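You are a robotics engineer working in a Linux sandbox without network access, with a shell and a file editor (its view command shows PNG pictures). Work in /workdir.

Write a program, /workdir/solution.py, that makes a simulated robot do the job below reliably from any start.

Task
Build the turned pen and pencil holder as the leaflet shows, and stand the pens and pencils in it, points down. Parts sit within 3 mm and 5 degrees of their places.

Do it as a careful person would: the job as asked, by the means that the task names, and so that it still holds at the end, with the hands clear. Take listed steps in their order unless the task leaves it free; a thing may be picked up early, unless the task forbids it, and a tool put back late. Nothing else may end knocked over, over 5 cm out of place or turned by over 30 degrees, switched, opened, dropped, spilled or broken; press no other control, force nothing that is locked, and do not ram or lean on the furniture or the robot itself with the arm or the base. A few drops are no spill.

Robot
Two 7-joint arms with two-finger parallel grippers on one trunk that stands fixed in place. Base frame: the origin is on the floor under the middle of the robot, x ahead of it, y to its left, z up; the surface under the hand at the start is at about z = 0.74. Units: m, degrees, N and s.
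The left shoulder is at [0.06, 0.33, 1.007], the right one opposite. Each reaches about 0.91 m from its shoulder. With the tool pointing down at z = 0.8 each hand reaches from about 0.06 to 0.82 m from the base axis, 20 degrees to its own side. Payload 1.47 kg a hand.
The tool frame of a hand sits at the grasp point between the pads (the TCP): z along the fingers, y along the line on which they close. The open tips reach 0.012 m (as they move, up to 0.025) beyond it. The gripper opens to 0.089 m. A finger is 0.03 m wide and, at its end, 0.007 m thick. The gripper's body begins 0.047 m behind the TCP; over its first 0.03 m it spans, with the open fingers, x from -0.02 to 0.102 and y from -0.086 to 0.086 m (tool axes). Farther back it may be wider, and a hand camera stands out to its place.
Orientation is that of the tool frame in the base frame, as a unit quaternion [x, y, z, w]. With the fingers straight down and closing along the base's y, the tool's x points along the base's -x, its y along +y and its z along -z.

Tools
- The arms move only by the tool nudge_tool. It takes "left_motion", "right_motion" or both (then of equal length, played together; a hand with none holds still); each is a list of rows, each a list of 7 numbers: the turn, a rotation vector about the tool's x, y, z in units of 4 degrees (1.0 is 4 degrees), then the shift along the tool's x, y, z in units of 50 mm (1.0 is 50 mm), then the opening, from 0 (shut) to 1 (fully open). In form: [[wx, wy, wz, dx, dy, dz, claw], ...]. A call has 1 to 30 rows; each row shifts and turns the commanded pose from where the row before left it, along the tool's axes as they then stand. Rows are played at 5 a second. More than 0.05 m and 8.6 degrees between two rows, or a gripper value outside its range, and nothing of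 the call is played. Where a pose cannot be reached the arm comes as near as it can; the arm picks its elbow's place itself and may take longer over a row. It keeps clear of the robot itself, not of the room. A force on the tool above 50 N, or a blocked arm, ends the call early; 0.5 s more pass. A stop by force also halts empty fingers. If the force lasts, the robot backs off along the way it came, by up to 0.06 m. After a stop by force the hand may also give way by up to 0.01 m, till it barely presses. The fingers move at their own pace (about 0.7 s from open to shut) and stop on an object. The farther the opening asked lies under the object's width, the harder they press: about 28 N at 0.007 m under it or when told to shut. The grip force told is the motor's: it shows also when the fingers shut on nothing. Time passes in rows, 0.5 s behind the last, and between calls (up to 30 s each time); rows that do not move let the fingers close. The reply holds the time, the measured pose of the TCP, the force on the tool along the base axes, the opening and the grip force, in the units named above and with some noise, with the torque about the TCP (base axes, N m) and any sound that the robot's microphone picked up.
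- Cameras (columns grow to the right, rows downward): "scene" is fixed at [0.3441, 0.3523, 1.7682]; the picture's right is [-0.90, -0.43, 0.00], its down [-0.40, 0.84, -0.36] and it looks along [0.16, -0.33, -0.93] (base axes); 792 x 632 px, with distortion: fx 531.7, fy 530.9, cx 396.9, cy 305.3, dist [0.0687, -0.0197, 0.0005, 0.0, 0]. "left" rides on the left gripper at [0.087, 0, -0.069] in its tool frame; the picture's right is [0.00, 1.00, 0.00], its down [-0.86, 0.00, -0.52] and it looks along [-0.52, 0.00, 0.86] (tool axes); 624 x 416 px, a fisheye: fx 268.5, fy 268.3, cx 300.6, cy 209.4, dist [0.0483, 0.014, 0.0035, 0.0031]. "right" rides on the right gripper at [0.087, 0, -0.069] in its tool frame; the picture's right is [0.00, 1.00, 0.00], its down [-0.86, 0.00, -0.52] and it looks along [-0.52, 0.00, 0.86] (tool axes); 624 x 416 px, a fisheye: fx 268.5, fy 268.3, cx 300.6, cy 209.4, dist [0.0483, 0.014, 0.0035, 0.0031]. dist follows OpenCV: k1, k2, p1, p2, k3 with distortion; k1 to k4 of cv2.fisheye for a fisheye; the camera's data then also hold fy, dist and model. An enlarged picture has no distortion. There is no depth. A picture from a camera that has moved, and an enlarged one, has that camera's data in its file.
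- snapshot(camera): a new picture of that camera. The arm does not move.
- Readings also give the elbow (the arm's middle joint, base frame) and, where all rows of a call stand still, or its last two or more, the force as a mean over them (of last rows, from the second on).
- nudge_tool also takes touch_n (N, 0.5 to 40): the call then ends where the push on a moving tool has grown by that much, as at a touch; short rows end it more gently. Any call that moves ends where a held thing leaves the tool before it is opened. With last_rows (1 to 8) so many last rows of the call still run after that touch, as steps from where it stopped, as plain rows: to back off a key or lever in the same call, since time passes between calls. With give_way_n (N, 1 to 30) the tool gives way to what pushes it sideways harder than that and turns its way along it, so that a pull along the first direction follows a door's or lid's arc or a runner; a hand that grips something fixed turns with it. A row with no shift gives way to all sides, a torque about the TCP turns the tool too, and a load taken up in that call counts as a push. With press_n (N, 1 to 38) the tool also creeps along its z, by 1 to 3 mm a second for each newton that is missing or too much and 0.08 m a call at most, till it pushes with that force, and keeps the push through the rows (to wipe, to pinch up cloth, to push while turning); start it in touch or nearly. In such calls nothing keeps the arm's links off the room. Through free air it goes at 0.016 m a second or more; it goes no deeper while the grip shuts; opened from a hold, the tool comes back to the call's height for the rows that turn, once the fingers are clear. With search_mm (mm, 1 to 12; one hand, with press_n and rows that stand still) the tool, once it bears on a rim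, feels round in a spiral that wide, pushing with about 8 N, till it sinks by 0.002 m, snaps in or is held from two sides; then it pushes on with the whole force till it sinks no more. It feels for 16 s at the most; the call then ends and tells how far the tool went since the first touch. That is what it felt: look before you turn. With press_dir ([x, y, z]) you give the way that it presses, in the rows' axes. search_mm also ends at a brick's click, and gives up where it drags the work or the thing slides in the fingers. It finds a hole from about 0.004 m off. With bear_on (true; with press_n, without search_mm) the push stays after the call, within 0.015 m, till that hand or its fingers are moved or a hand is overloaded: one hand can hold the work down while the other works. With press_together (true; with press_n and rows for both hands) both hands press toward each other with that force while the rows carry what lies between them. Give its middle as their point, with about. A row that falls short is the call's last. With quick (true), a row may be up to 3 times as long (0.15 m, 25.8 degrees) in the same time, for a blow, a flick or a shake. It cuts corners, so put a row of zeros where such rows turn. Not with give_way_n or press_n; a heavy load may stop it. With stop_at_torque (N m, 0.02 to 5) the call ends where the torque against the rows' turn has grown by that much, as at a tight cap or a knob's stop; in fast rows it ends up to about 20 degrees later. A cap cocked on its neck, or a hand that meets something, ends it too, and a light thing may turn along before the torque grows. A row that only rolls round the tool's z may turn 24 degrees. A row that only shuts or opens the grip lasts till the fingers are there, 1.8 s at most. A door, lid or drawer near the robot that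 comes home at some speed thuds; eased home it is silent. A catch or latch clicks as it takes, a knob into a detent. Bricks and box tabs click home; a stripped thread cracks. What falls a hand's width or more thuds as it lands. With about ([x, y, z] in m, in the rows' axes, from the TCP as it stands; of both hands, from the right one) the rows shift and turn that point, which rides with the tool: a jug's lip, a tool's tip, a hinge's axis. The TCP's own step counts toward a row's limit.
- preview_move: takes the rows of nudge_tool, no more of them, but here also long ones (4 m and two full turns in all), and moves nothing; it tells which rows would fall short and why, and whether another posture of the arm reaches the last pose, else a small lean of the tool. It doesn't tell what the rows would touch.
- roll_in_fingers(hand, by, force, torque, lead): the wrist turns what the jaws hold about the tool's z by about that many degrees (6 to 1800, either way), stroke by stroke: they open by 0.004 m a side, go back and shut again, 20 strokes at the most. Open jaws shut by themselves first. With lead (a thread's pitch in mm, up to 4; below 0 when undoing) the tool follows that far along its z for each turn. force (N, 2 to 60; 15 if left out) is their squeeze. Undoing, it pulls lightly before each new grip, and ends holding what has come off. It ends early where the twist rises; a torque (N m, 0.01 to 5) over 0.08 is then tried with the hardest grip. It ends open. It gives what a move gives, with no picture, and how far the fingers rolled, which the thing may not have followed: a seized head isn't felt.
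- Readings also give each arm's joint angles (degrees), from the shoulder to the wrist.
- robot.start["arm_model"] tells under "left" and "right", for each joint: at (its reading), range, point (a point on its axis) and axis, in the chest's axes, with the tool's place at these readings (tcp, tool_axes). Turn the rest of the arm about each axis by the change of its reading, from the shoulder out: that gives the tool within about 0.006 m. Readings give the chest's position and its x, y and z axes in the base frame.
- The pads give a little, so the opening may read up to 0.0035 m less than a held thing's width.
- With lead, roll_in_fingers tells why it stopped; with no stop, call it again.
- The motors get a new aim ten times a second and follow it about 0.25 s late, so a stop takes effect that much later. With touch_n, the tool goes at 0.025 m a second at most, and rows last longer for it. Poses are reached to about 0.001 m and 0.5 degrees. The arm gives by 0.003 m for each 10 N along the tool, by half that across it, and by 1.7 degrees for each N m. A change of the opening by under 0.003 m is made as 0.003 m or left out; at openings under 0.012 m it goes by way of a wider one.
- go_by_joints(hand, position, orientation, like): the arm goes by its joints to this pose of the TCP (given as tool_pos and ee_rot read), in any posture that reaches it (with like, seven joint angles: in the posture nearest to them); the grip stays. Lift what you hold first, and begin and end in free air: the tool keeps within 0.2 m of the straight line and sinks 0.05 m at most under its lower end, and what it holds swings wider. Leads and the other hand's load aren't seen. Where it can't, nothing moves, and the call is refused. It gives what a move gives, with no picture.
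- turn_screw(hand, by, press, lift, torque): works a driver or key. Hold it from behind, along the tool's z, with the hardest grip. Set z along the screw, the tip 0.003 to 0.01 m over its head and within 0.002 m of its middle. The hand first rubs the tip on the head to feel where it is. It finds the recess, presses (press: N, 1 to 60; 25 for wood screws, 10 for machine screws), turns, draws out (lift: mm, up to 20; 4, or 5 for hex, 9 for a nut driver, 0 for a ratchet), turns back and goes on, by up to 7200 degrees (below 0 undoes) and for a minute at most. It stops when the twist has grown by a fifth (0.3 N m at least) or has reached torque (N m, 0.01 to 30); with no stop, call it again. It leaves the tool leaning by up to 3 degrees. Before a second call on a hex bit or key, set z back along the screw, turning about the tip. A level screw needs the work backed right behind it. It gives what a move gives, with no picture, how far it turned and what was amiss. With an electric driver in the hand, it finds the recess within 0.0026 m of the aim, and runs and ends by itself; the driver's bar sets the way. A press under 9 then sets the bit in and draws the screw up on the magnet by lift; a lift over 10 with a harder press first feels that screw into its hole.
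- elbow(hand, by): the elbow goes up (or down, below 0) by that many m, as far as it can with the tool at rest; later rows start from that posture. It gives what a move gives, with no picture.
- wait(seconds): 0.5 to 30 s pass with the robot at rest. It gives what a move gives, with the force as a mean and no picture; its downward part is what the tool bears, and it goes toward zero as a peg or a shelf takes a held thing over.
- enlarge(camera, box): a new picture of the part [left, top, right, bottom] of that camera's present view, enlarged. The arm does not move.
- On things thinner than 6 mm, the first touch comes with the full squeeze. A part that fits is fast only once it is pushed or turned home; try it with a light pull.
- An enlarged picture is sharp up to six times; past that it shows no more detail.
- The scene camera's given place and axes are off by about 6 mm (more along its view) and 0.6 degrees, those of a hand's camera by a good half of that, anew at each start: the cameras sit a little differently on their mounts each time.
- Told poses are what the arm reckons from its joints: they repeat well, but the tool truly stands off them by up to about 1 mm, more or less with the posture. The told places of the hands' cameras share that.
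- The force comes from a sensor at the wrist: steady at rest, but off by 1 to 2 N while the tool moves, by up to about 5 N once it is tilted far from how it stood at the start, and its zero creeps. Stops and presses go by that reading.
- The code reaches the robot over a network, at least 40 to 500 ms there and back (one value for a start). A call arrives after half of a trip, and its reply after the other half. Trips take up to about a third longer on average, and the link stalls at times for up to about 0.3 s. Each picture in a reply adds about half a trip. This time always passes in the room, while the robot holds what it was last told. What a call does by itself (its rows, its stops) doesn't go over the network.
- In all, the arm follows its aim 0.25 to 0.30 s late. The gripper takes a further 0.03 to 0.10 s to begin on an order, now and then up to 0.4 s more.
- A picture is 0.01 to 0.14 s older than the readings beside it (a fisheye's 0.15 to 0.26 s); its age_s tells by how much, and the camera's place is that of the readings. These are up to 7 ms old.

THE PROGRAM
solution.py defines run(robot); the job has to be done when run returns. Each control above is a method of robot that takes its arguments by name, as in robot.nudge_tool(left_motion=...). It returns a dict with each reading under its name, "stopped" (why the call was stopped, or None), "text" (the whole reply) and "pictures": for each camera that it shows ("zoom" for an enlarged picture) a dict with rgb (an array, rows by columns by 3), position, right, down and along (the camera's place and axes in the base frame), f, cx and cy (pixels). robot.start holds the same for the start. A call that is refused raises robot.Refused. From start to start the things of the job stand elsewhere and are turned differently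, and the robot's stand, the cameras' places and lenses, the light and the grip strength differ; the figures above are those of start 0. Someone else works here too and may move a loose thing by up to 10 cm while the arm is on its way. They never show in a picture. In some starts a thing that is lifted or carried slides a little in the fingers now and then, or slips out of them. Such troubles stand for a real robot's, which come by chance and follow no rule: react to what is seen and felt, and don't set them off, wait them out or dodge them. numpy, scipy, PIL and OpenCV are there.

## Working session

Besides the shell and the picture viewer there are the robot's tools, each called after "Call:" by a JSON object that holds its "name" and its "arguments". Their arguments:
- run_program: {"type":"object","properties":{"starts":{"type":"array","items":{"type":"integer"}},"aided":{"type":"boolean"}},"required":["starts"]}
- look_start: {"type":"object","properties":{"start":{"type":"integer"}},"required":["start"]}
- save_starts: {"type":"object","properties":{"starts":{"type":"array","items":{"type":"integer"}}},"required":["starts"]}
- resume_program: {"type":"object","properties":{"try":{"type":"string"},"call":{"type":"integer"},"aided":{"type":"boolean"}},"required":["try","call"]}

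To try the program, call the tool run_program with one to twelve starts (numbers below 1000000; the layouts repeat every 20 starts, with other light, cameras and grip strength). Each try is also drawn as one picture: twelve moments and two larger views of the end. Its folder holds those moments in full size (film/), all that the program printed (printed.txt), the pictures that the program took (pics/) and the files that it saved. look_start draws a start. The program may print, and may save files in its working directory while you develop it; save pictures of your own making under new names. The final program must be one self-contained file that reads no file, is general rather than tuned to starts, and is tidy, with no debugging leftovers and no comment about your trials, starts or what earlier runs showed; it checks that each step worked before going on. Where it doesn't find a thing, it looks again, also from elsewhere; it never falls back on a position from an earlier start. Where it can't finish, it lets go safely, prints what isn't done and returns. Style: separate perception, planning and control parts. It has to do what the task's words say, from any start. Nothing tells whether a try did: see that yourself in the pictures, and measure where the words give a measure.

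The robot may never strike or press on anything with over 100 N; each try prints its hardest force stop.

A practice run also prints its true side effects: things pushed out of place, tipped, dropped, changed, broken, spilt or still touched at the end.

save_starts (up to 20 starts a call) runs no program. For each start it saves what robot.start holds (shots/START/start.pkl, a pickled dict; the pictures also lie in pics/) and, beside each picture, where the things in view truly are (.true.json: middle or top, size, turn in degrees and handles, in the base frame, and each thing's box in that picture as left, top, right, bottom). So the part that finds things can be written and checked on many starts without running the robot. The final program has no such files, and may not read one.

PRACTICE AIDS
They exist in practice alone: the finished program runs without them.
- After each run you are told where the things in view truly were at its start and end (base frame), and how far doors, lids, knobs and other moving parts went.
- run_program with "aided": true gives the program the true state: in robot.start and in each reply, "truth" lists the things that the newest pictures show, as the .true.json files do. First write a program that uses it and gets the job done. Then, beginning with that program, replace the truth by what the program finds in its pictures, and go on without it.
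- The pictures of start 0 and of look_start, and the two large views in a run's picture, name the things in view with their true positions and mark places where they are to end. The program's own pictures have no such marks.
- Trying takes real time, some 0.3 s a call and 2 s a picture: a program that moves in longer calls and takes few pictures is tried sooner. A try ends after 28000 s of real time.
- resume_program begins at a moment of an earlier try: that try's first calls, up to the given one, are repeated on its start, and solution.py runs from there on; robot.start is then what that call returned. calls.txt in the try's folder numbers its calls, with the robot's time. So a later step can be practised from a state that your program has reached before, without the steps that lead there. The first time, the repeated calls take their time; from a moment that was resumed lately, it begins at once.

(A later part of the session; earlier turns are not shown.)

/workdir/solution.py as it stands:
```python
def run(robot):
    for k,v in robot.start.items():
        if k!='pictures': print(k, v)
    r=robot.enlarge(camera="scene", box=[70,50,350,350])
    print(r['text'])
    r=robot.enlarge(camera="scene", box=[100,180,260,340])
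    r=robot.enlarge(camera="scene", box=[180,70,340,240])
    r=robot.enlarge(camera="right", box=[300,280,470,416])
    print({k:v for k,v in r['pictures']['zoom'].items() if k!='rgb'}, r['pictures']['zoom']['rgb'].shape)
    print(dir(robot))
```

View /workdir/dev/lay0.png

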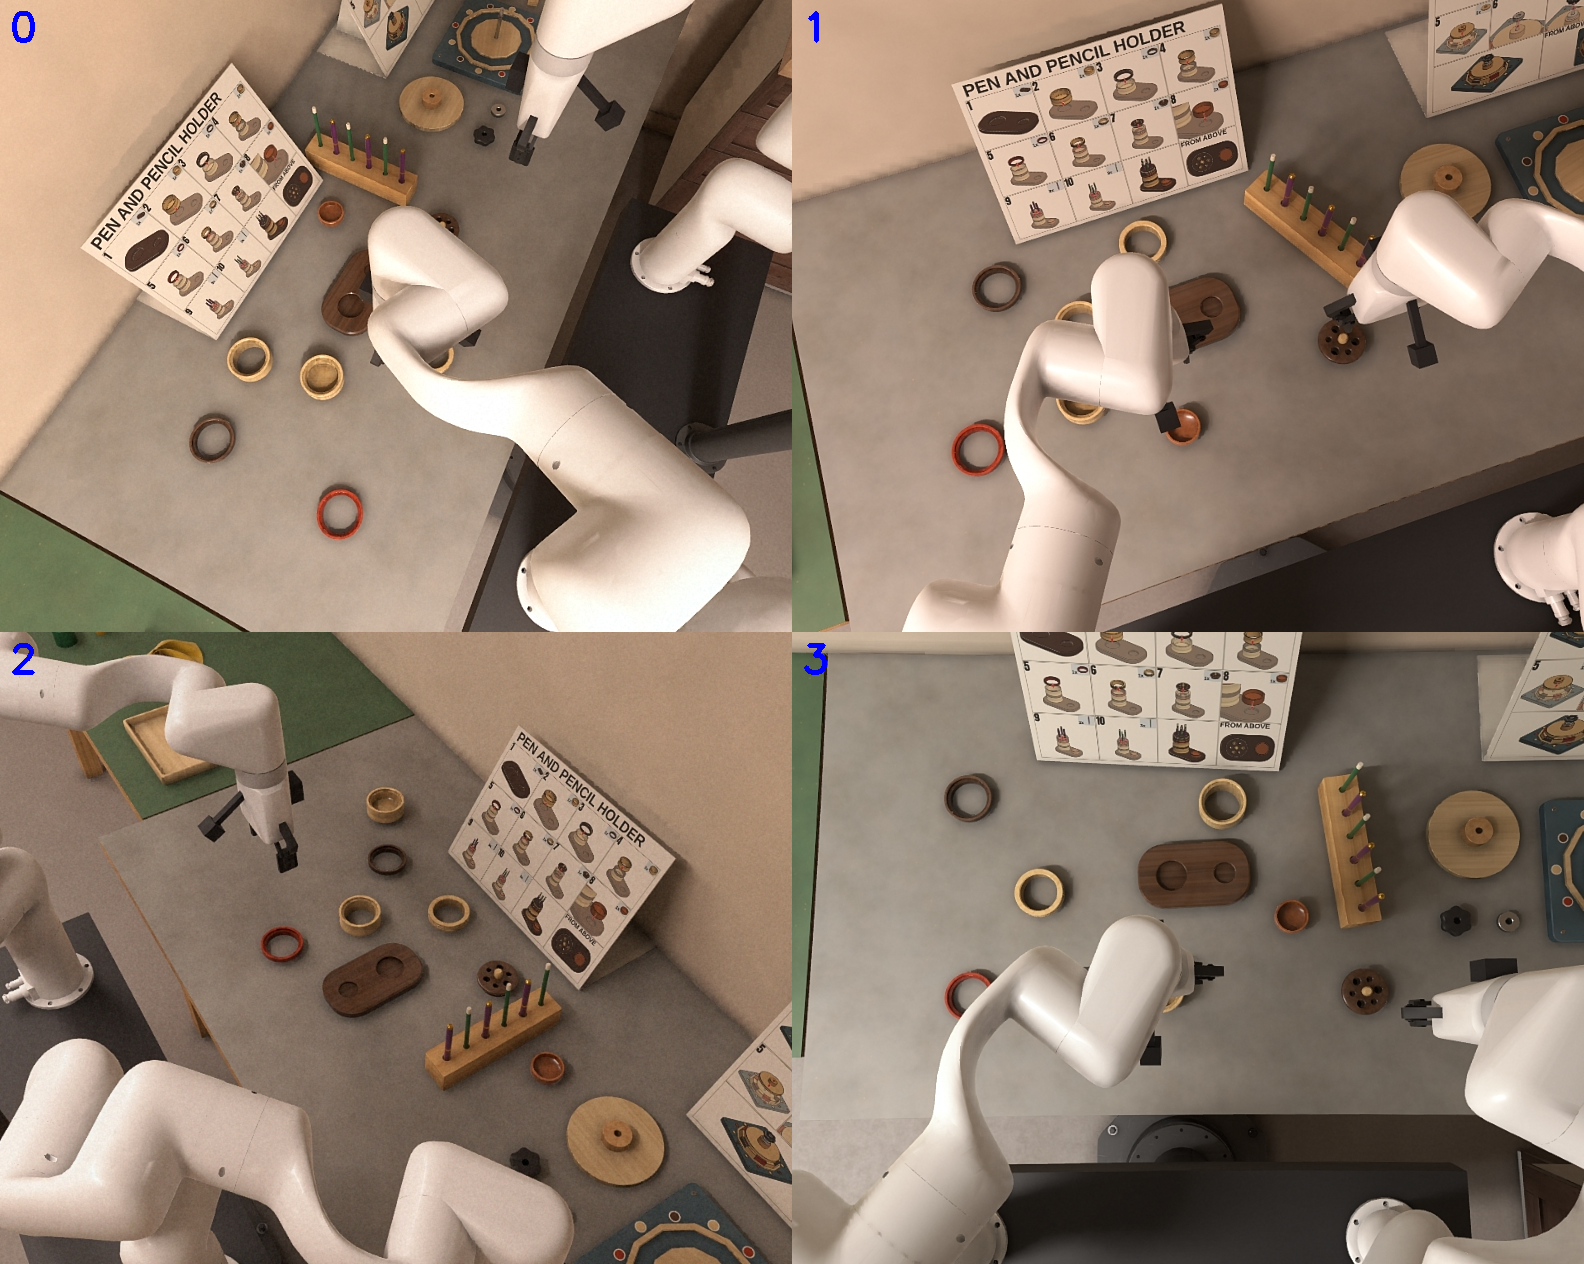

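View /workdir/dev/lay4.png

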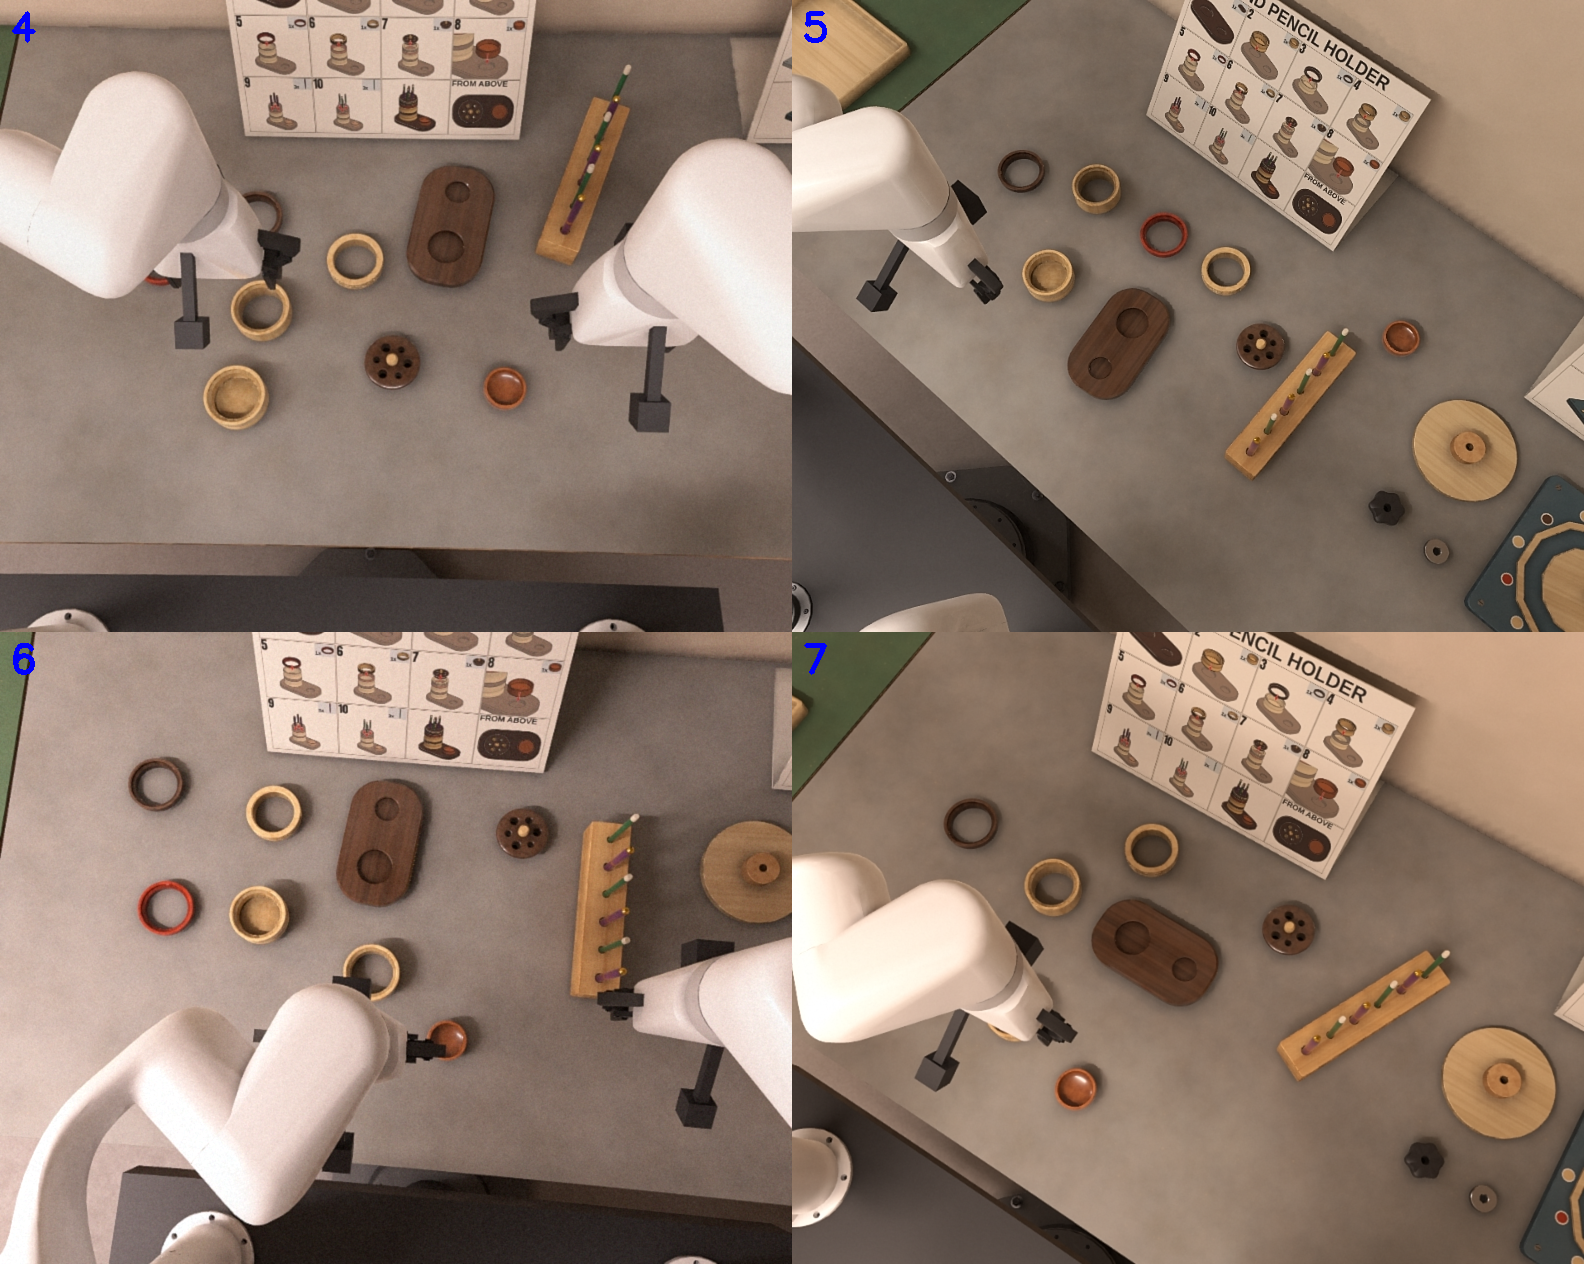

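View /workdir/dev/lay8.png

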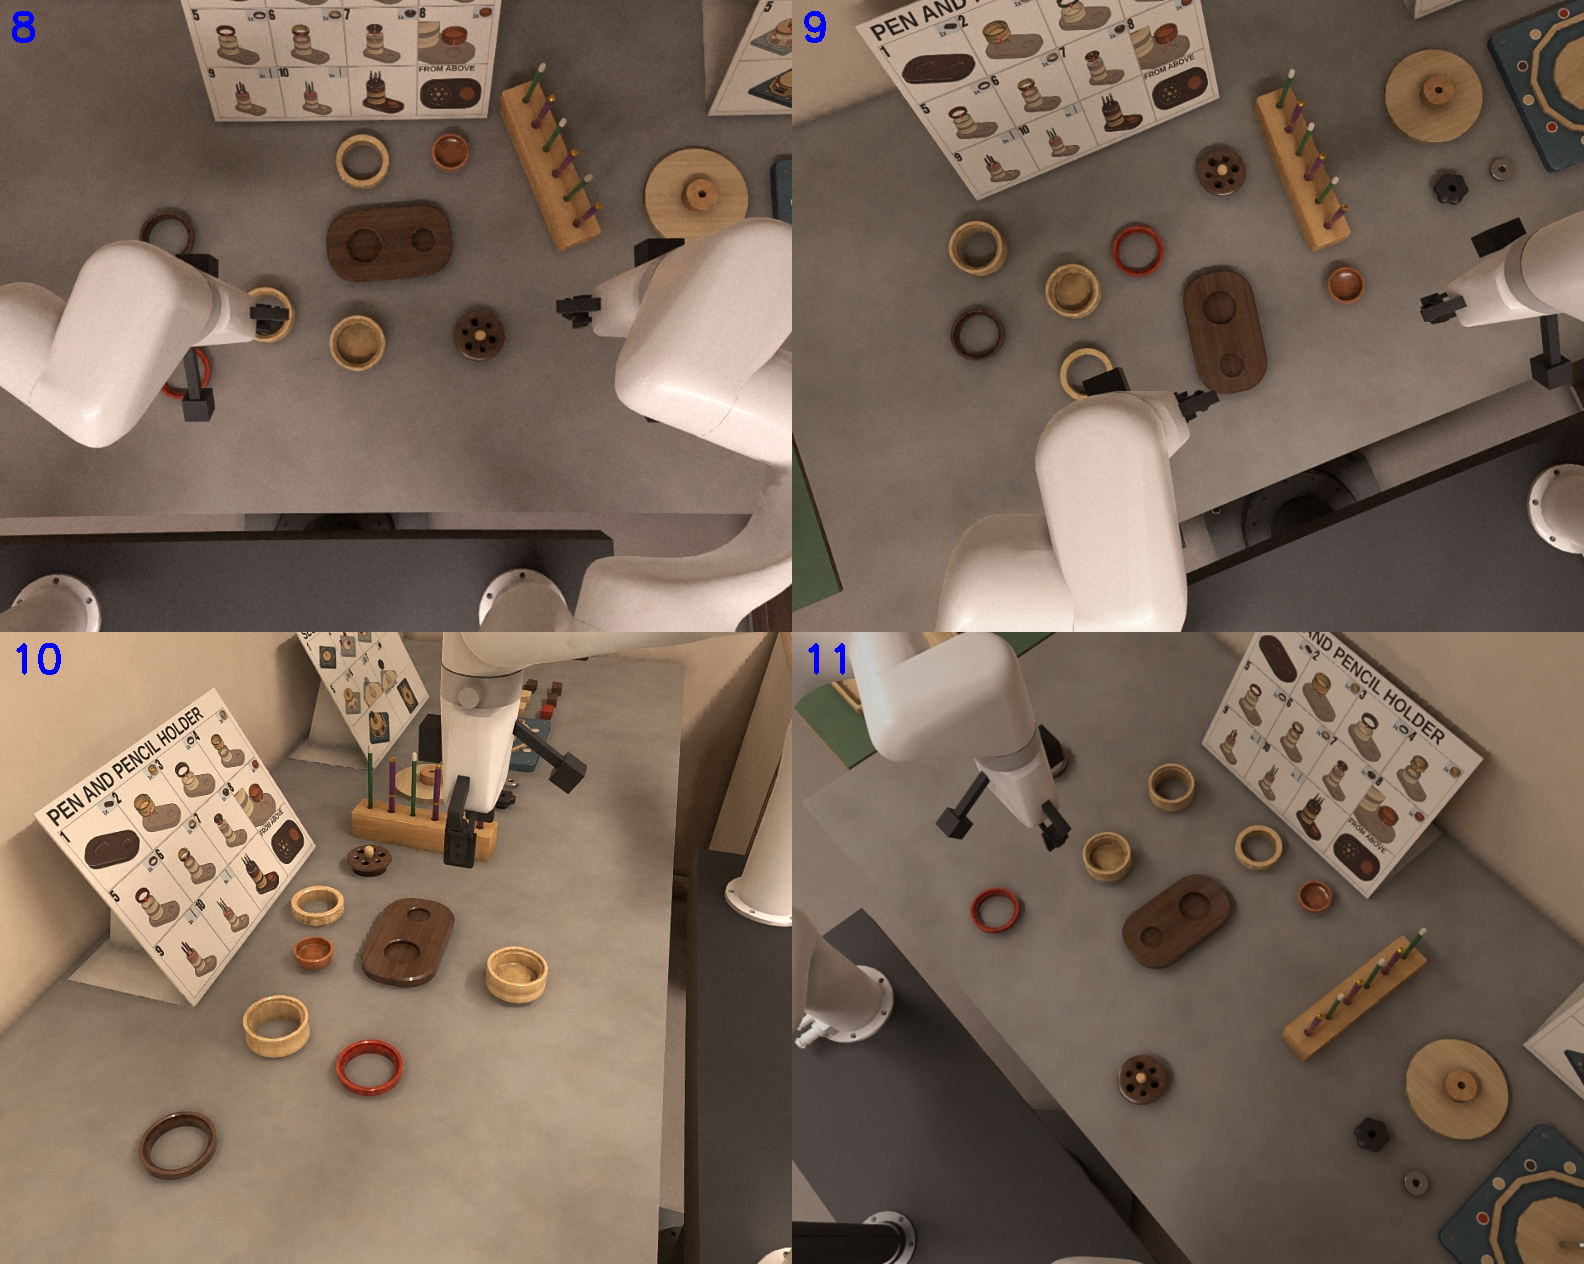

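View /workdir/dev/lay12.png

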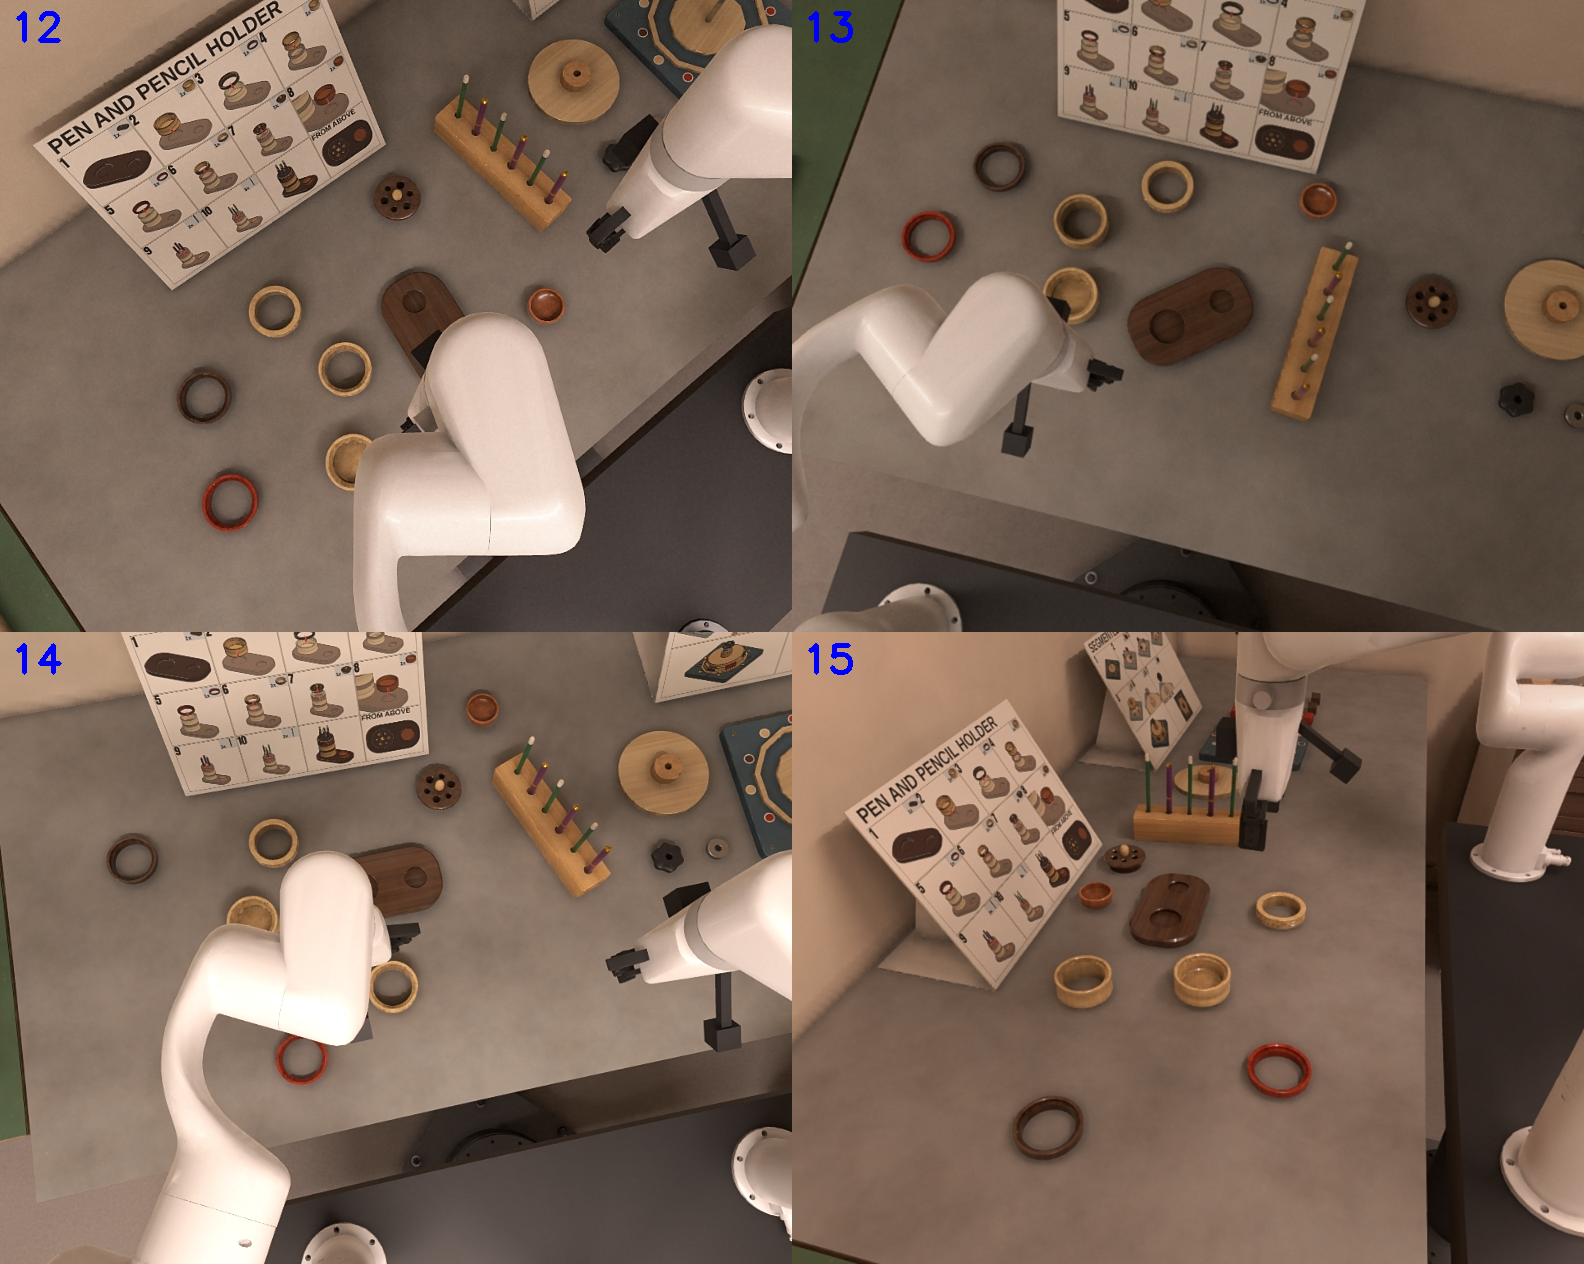

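View /workdir/dev/lay16.png

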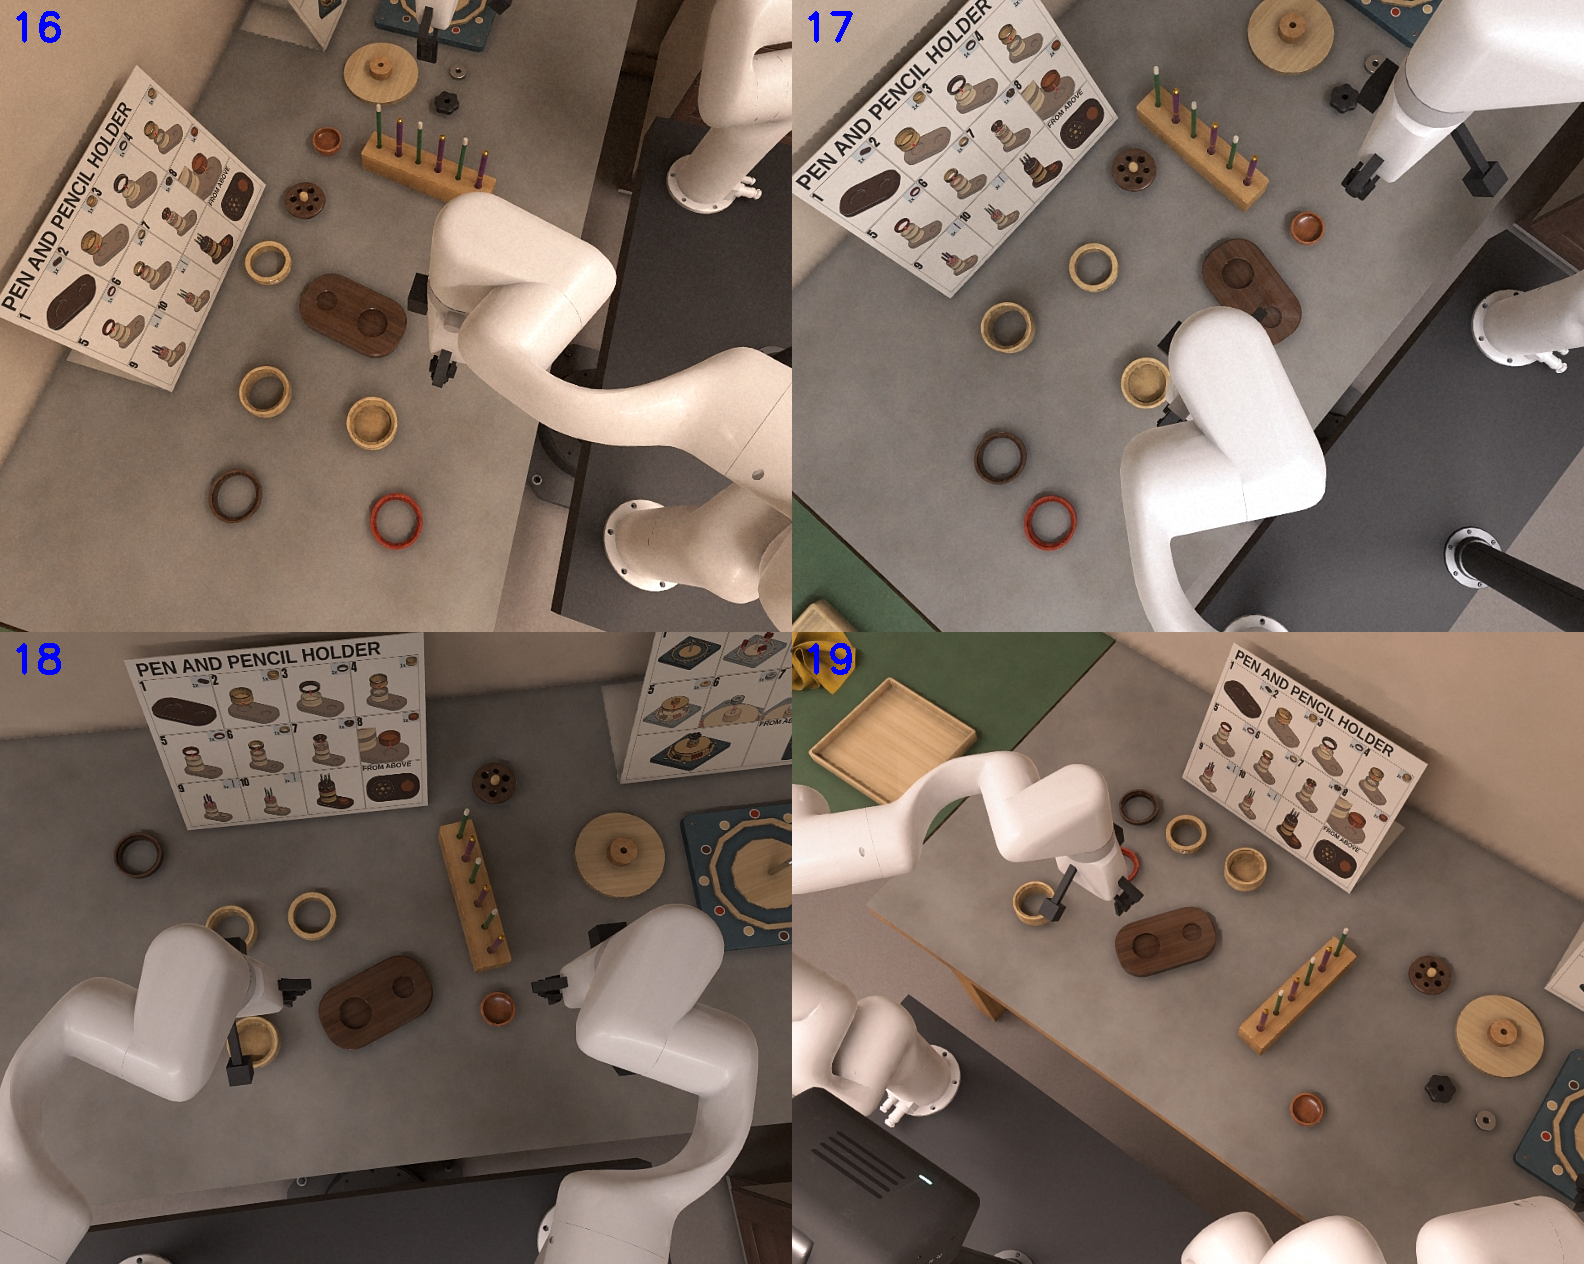

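```bash
cd /workdir && cat > dev/lib0.py <<'E'
import numpy as np, time
from scipy.spatial.transform import Rotation as Rot
DOWN=np.array([[-1.,0,0],[0,1,0],[0,0,-1]])
def down(yaw, pitch=0):
    return Rot.from_euler('z',yaw,degrees=True).as_matrix()@DOWN@Rot.from_euler('y',pitch,degrees=True).as_matrix()
class Ctl:
    def __init__(s,robot):
        s.r=robot; s.last=robot.start; s.claw={'left':1.,'right':1.}
    def pose(s,h):
        return np.array(s.last[h+'_tool_pos']), Rot.from_quat(s.last[h+'_ee_rot']).as_matrix()
    def rows(s,h,p,R,claw,step=0.04,rstep=7.):
        p0,R0=s.pose(h)
        rv=Rot.from_matrix(R0.T@R).as_rotvec()
        n=max(1,int(np.ceil(max(np.linalg.norm(p-p0)/step,np.degrees(np.linalg.norm(rv))/rstep))))
        out=[];Rc=R0
        for i in range(n):
            d=Rc.T@(p-p0)/n
            out.append([*(np.degrees(rv/n)/4),*(d/0.05),claw])
            Rc=Rc@Rot.from_rotvec(rv/n).as_matrix()
        return [[float(v) for v in r] for r in out]
    def move(s,h,p,R=None,claw=None,step=0.04,**kw):
        p=np.array(p,float)
        if R is None: R=s.pose(h)[1]
        if claw is not None: s.claw[h]=claw
        rows=s.rows(h,p,R,s.claw[h],step)
        for i in range(0,len(rows),30):
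            s.last=s.r.nudge_tool(**{h+'_motion':rows[i:i+30]},**kw)
            if s.last['stopped']: break
        p1,R1=s.pose(h)
        print('move',h,'t',s.last['clock'],'err mm',np.round((p1-p)*1000,1),'deg',np.round(Rot.from_matrix(R1@R.T).as_rotvec(degrees=True),2),s.last['stopped'],'F',s.last[h+'_contact_force'],list(s.last['pictures']))
        return s.last
E
cat dev/lib0.py > solution.py; cat >> solution.py <<'E'
def run(robot):
    c=Ctl(robot)
    c.move('left',[0.45,0.45,1.05],down(0))
    print(c.last['text'])
    c.move('right',[0.70,-0.05,1.0],down(0,-25))
    r=robot.snapshot(camera='right'); print(r['text'])
    robot.enlarge(camera='right',box=[200,100,440,300])
    c.move('right',[0.76,-0.06,0.92],down(0,-25))
    r=robot.snapshot(camera='right')
    robot.enlarge(camera='right',box=[200,100,440,300])
    c.move('right',[0.6,-0.06,1.0],down(0))
    c.move('right',[0.504+0.03,-0.203,0.86],down(0))
    r=robot.snapshot(camera='right')
    robot.enlarge(camera='right',box=[200,100,400,300])
E
```

```text
(no output)
```

Call:
{"name": "run_program", "arguments": {"starts": [0], "aided": true}}

```text
start 0: the program ran to its end; ended at 14 s after 11 calls; force stops 0; side effects: none; picture: runs/003_start0/film.png
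truly, at the start (base frame, m): desk base middle [0.594, -0.001, 0.75], turned -93.0 degrees; cup foot middle [0.575, 0.192, 0.76], turned 80.0 degrees; walnut band middle [0.702, 0.379, 0.748], turned 139.0 degrees; tall maple ring middle [0.717, 0.221, 0.757], turned -96.0 degrees; red band middle [0.433, 0.389, 0.748], turned 44.0 degrees; grooved cup rim middle [0.406, 0.056, 0.751], turned 76.0 degrees; drilled top middle [0.504, -0.203, 0.76], turned -49.0 degrees; paper clip dish middle [0.733, -0.133, 0.752], turned -149.0 degrees; turned pen middle [0.623, -0.256, 0.819], turned 89.0 degrees; green pencil middle [0.661, -0.255, 0.826], turned 89.0 degrees; turned pen middle [0.702, -0.257, 0.819], turned 89.0 degrees; green pencil middle [0.742, -0.256, 0.826], turned 89.0 degrees; turned pen middle [0.782, -0.259, 0.819], turned 89.0 degrees; green pencil middle [0.821, -0.259, 0.826], turned 89.0 degrees; star knob middle [0.515, -0.465, 0.752], turned 90.0 degrees
truly, at the end (base frame, m): desk base middle [0.594, -0.001, 0.75], turned -93.0 degrees; cup foot middle [0.575, 0.192, 0.76], turned 80.0 degrees; walnut band middle [0.702, 0.379, 0.748], turned 139.0 degrees; tall maple ring middle [0.717, 0.221, 0.757], turned -96.0 degrees; red band middle [0.433, 0.389, 0.748], turned 44.0 degrees; grooved cup rim middle [0.406, 0.056, 0.751], turned 76.0 degrees; drilled top middle [0.504, -0.203, 0.76], turned -49.0 degrees; paper clip dish middle [0.733, -0.133, 0.752], turned -149.0 degrees; turned pen middle [0.623, -0.256, 0.819], turned 89.0 degrees; green pencil middle [0.661, -0.255, 0.826], turned 89.0 degrees; turned pen middle [0.702, -0.257, 0.819], turned 89.0 degrees; green pencil middle [0.742, -0.256, 0.826], turned 89.0 degrees;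 turned pen middle [0.782, -0.259, 0.819], turned 89.0 degrees; green pencil middle [0.821, -0.259, 0.826], turned 89.0 degrees; drying block middle [0.723, -0.257, 0.765], turned -91.0 degrees; star knob middle [0.515, -0.465, 0.752], turned 90.0 degrees
move left t 2.5 err mm [ 0.7 -0.2 -0.2] deg [-0.23  0.11 -0.11] None F [0.2, -0.5, 0.7] []
clock: 2.5
left_tool_pos: [0.4507, 0.4498, 1.0498]
left_ee_rot: [0.001, 1.0, -0.002, -0.001]
left_contact_force: [0.2, -0.5, 0.7]
left_wrist_torque: [0.05, 0.01, 0.0]
left_grip_width: 0.0887
left_grasp_force: 0.0
left_joint angles: [53.8, -29.6, -56.7, 116.4, -24.5, 81.8, -175.5]
left_elbow: [0.025, 0.4529, 1.2762]
right_tool_pos: [0.3962, -0.2393, 1.0811]
right_ee_rot: [-0.001, 1.0, 0.001, 0.0]
right_contact_force: [0.1, 0.0, -0.1]
right_wrist_torque: [-0.01, 0.01, 0.0]
right_grip_width: 0.0887
right_grasp_force: 0.0
right_joint angles: [76.4, -39.1, -42.6, 121.1, -25.3, 89.8, -139.1]
right_elbow: [0.0579, -0.4891, 1.259]
left joints allow a turn about the tool's z of: [30.0, -360.0]
chest position: [0.0001, -0.0002, 1.007]
chest axes: [[1.0, 0.0, -0.0001], [0.0, 1.0, 0.0002], [0.0001, -0.0002, 1.0]]
move right t 5.2 err mm [ 0.3 -0.4  0.9] deg [-0.31  0.04 -0.19] None F [0.4, -0.3, 0.8] []
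taken
move right t 8.0 err mm [-0.8  1.4 -1.3] deg [0.4  0.04 0.32] None F [0.1, 0.1, -0.1] []
move right t 11.2 err mm [ 0.6  0.5 -0.6] deg [ 0.   -0.11 -0.23] None F [-0.2, 0.0, 0.0] []
move right t 13.2 err mm [-0.4 -0.1  1.3] deg [ 0.11 -0.23 -0.11] None F [0.0, 0.1, 0.2] []
```

```bash
cd /workdir && ls runs/003_start0/pics; cat runs/003_start0/calls.txt; cat runs/003_start0/pics/*zoom.json
```

```text
000_left.json
000_left.png
000_right.json
000_right.png
000_scene.json
000_scene.png
004_right.json
004_right.png
005_zoom.json
005_zoom.png
007_right.json
007_right.png
008_zoom.json
008_zoom.png
012_right.json
012_right.png
013_zoom.json
013_zoom.png
1 2.5 s nudge_tool
2 5.2 s nudge_tool
3 5.5 s snapshot
4 5.8 s enlarge
5 8.0 s nudge_tool
6 8.3 s snapshot
7 8.6 s enlarge
8 11.2 s nudge_tool
9 13.2 s nudge_tool
10 13.4 s snapshot
11 13.7 s enlarge
{"position": [0.5925, -0.0501, 1.0265], "right": [0.0027, 1.0, -0.0028], "down": [0.5576, 0.0009, 0.8301], "along": [0.8301, -0.0038, -0.5576], "f": 622.7, "cx": 255.2, "cy": 338.7, "age_s": 0.179}{"position": [0.6525, -0.0595, 0.9455], "right": [-0.0051, 1.0, 0.0052], "down": [0.558, -0.0015, 0.8299], "along": [0.8298, 0.0071, -0.558], "f": 622.7, "cx": 255.2, "cy": 338.7, "age_s": 0.189}{"position": [0.4478, -0.2035, 0.9303], "right": [0.0029, 1.0, -0.0001], "down": [0.8552, -0.0024, 0.5182], "along": [0.5182, -0.0016, -0.8552], "f": 765.3, "cx": 313.7, "cy": 343.3, "age_s": 0.196}
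```

View /workdir/runs/003_start0/pics/005_zoom.png

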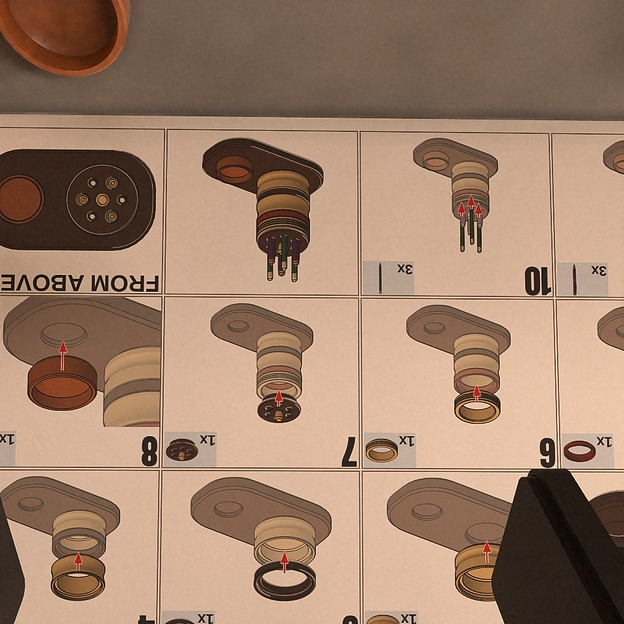

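View /workdir/runs/003_start0/pics/008_zoom.png

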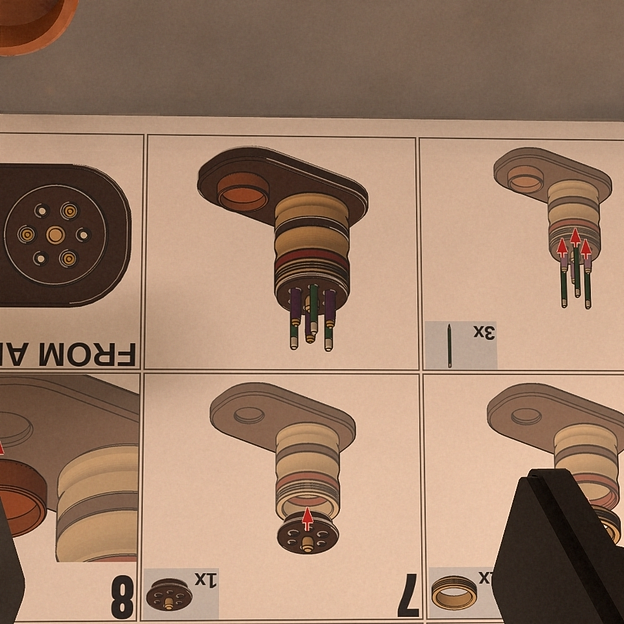

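View /workdir/runs/003_start0/pics/012_right.png

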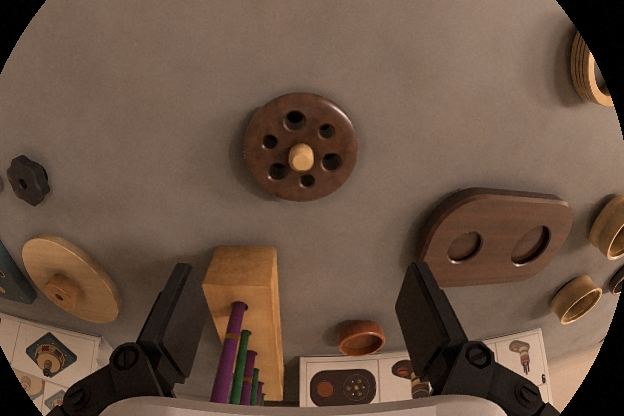

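View /workdir/runs/003_start0/pics/013_zoom.png

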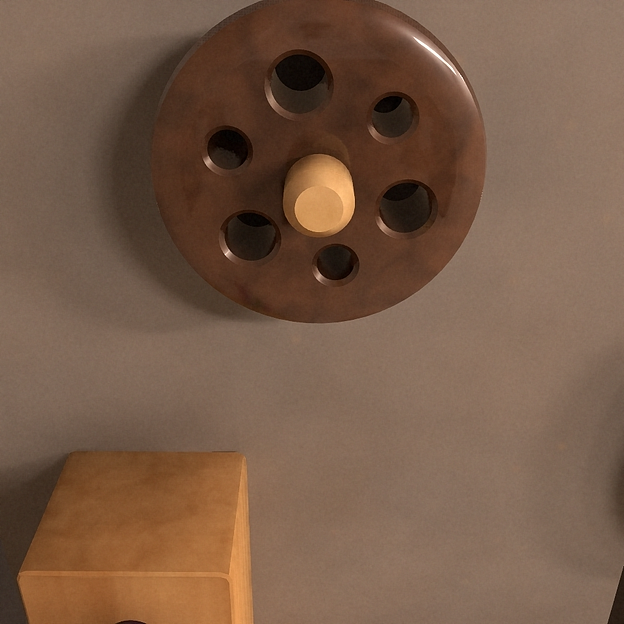

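```bash
cd /workdir && cat >> dev/lib0.py <<'E'
CAMP=np.array([0.087,0,-0.069])
def project(pic,P):
    P=np.atleast_2d(P)-pic['position']
    x,y,z=P@pic['right'],P@pic['down'],P@pic['along']
    m=pic.get('model'); d=pic.get('dist')
    if m=='fisheye':
        r=np.hypot(x,y)+1e-12; th=np.arctan2(r,z)
        s=th*(1+d[0]*th**2+d[1]*th**4+d[2]*th**6+d[3]*th**8)/r
        u,v=x*s,y*s
    else:
        u,v=x/z,y/z
        if d is not None:
            r2=u*u+v*v; k=1+d[0]*r2+d[1]*r2**2+d[4]*r2**3
            u,v=u*k+2*d[2]*u*v+d[3]*(r2+2*u*u), v*k+d[2]*(r2+2*v*v)+2*d[3]*u*v
    return np.stack([pic['f']*u+pic['cx'],pic.get('fy',pic['f'])*v+pic['cy']],1)
def zoom_at(c,h,P,rad):
    pic=c.r.snapshot(camera=h)['pictures'][h]
    u=project(pic,P)[0]; s=pic['f']*rad/np.linalg.norm(P-pic['position'])
    box=[int(u[0]-s),int(u[1]-s),int(u[0]+s),int(u[1]+s)]
    box=[max(0,box[0]),max(0,box[1]),min(624,box[2]),min(416,box[3])]
    r=c.r.enlarge(camera=h,box=box); print(box,r['text'])
    return r['pictures']['zoom']
def cam_pose(P,dist,elev,yaw,pitch):
    R=down(yaw,pitch)
    e=np.radians(elev); a=np.radians(yaw)
    cam=np.array(P)+dist*np.array([-np.cos(e)*np.cos(a),-np.cos(e)*np.sin(a),np.sin(e)])
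    return cam-R@CAMP,R
E
cat dev/lib0.py > solution.py; cat >> solution.py <<'E'
def run(robot):
    c=Ctl(robot)
    T={t['name']:np.array(t['centre']) for t in robot.start['truth']}
    c.move('right',[0.40,-0.45,1.05],down(0))
    def side(h,name,yaw,P=None,rad=0.05):
        P=T[name] if P is None else P
        for dist,elev,pitch in [(0.20,85,0),(0.20,20,-35)]:
            p,R=cam_pose(P,dist,elev,yaw,pitch)
            print(name,p)
            c.move(h,[p[0],p[1],0.95],R); c.move(h,p,R)
            robot.wait(seconds=0.5)
            zoom_at(c,h,P,rad)
            c.move(h,[p[0],p[1],0.95],R)
    side('left','grooved cup rim',-45)
    side('left','red band',-20)
    side('left','cup foot',-10)
    side('left','walnut band',0)
    side('left','tall maple ring',-60)
    c.move('left',[0.45,0.35,1.05],down(0))
    side('right','drilled top',30)
    side('right','desk base',20,rad=0.11)
    side('right','paper clip dish',-10,rad=0.04)
E
```

```text
(no output)
```

Call:
{"name": "run_program", "arguments": {"starts": [0], "aided": true}}

```text
start 0: the program ran to its end; ended at 113 s after 98 calls; force stops 0; side effects: none; picture: runs/004_start0/film.png
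truly, at the start (base frame, m): desk base middle [0.594, -0.001, 0.75], turned -93.0 degrees; cup foot middle [0.575, 0.192, 0.76], turned 80.0 degrees; walnut band middle [0.702, 0.379, 0.748], turned 139.0 degrees; tall maple ring middle [0.717, 0.221, 0.757], turned -96.0 degrees; red band middle [0.433, 0.389, 0.748], turned 44.0 degrees; grooved cup rim middle [0.406, 0.056, 0.751], turned 76.0 degrees; drilled top middle [0.504, -0.203, 0.76], turned -49.0 degrees; paper clip dish middle [0.733, -0.133, 0.752], turned -149.0 degrees; turned pen middle [0.623, -0.256, 0.819], turned 89.0 degrees; green pencil middle [0.661, -0.255, 0.826], turned 89.0 degrees; turned pen middle [0.702, -0.257, 0.819], turned 89.0 degrees; green pencil middle [0.742, -0.256, 0.826], turned 89.0 degrees; turned pen middle [0.782, -0.259, 0.819], turned 89.0 degrees; green pencil middle [0.821, -0.259, 0.826], turned 89.0 degrees; star knob middle [0.515, -0.465, 0.752], turned 90.0 degrees
truly, at the end (base frame, m): desk base middle [0.594, -0.001, 0.75], turned -93.0 degrees; cup foot middle [0.575, 0.192, 0.76], turned 80.0 degrees; walnut band middle [0.702, 0.379, 0.748], turned 139.0 degrees; tall maple ring middle [0.717, 0.221, 0.757], turned -96.0 degrees; red band middle [0.433, 0.389, 0.748], turned 44.0 degrees; grooved cup rim middle [0.406, 0.056, 0.751], turned 76.0 degrees; drilled top middle [0.504, -0.203, 0.76], turned -49.0 degrees; paper clip dish middle [0.733, -0.133, 0.752], turned -149.0 degrees; turned pen middle [0.623, -0.256, 0.819], turned 89.0 degrees; green pencil middle [0.661, -0.255, 0.826], turned 89.0 degrees; turned pen middle [0.702, -0.257, 0.819], turned 89.0 degrees; green pencil middle [0.742, -0.256, 0.826], turned 89.0 degrees;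 turned pen middle [0.782, -0.259, 0.819], turned 89.0 degrees; green pencil middle [0.821, -0.259, 0.826], turned 89.0 degrees; drying block middle [0.723, -0.257, 0.765], turned -91.0 degrees; pen holder leaflet middle [0.895, 0.001, 0.873], turned -91.0 degrees
] None F [0.0, 0.2, 0.1] []
move left t 72.3 err mm [-0.1  0.8 -0.6] deg [-0.11 -0.23 -0.11] None F [0.0, 0.1, -0.1] []
drilled top [ 0.56424839 -0.16821557  0.89023894]
move right t 74.8 err mm [ 1.2 -1.  -0.4] deg [ 0.02  0.36 -0.2 ] None F [0.2, 0.6, 0.5] []
move right t 76.0 err mm [-0.5  0.4  0.1] deg [-0.16 -0.28 -0.2 ] None F [-0.4, 0.6, 0.2] []
[234, 17, 367, 150] 3.68 times; it has an f, cx and cy of its own
move right t 79.0 err mm [-0.  -0.6  0.2] deg [ 0.28 -0.16  0.27] None F [-0.1, 0.0, 0.0] []
drilled top [ 0.43723332 -0.24154776  0.82178369]
move right t 80.8 err mm [-0.4  0.1  0. ] deg [-0.26 -0.25 -0.08] None F [-0.3, 0.5, 0.1] []
move right t 82.4 err mm [0.5 0.9 0.3] deg [ 0.1   0.22 -0.06] None F [-0.2, 0.5, 0.3] []
[233, 158, 367, 292] 4.45 times; it has an f, cx and cy of its own
move right t 86.0 err mm [-1.1 -0.1  0.3] deg [ 0.08  0.33 -0.05] None F [0.0, 0.5, -0.1] []
desk base [0.65937334 0.02279395 0.88023894]
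move right t 89.0 err mm [-17.9 -21.2   0.2] deg [ 1.08 -2.83  0.98] None F [-0.2, 0.3, 0.1] []
move right t 90.0 err mm [-16.7 -21.3  66.9] deg [ 1.06 -2.72  0.98] None F [-0.2, 0.3, 0.2] []
[206, 0, 427, 203] 2.20 times; it has an f, cx and cy of its own
move right t 92.8 err mm [-16.7 -21.3  -2.8] deg [ 1.08 -2.83  0.98] None F [-0.1, 0.5, 0.3] []
desk base [ 0.52155391 -0.02736822  0.81178369]
move right t 94.6 err mm [-0.5  0.2  0.6] deg [ 0.43  0.01 -0.31] None F [0.1, 0.4, 0.0] []
move right t 96.1 err mm [-0.1 -0.3 -0.9] deg [-0.14  0.13 -0.11] None F [0.4, 0.6, -0.1] []
[155, 80, 450, 375] 1.71 times; it has an f, cx and cy of its own
move right t 99.5 err mm [-0.6 -0.1  1. ] deg [-0.11 -0.01 -0.1 ] None F [0.2, 0.5, 0.0] []
paper clip dish [ 0.80151194 -0.1450805   0.88223894]
move right t 101.7 err mm [-54.1  23.2  -1.5] deg [ 1.01 -6.88  5.86] None F [0.0, 0.4, 0.2] []
move right t 102.6 err mm [-52.3  21.3  63.3] deg [ 0.54 -6.96  5.4 ] None F [0.1, 0.5, 0.1] []
[244, 71, 325, 152] 6.67 times; it has an f, cx and cy of its own
move right t 105.5 err mm [-52.3  21.3  -4.4] deg [ 0.54 -6.96  5.4 ] None F [0.0, 0.6, 0.1] []
paper clip dish [ 0.65707573 -0.1196125   0.81378369]
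move right t 107.4 err mm [-0.7 -0.8  0.1] deg [0.21 0.04 0.2 ] None F [-0.1, 0.6, 0.0] []
move right t 109.0 err mm [ 0.4 -0.6  0. ] deg [0.14 0.19 0.06] None F [-0.1, 0.5, 0.2] []
[247, 171, 354, 279] 5.62 times; it has an f, cx and cy of its own
move right t 112.5 err mm [-0.9  0.4  0.1] deg [-0.14 -0.04 -0.27] None F [0.3, 0.6, 0.1] []
```

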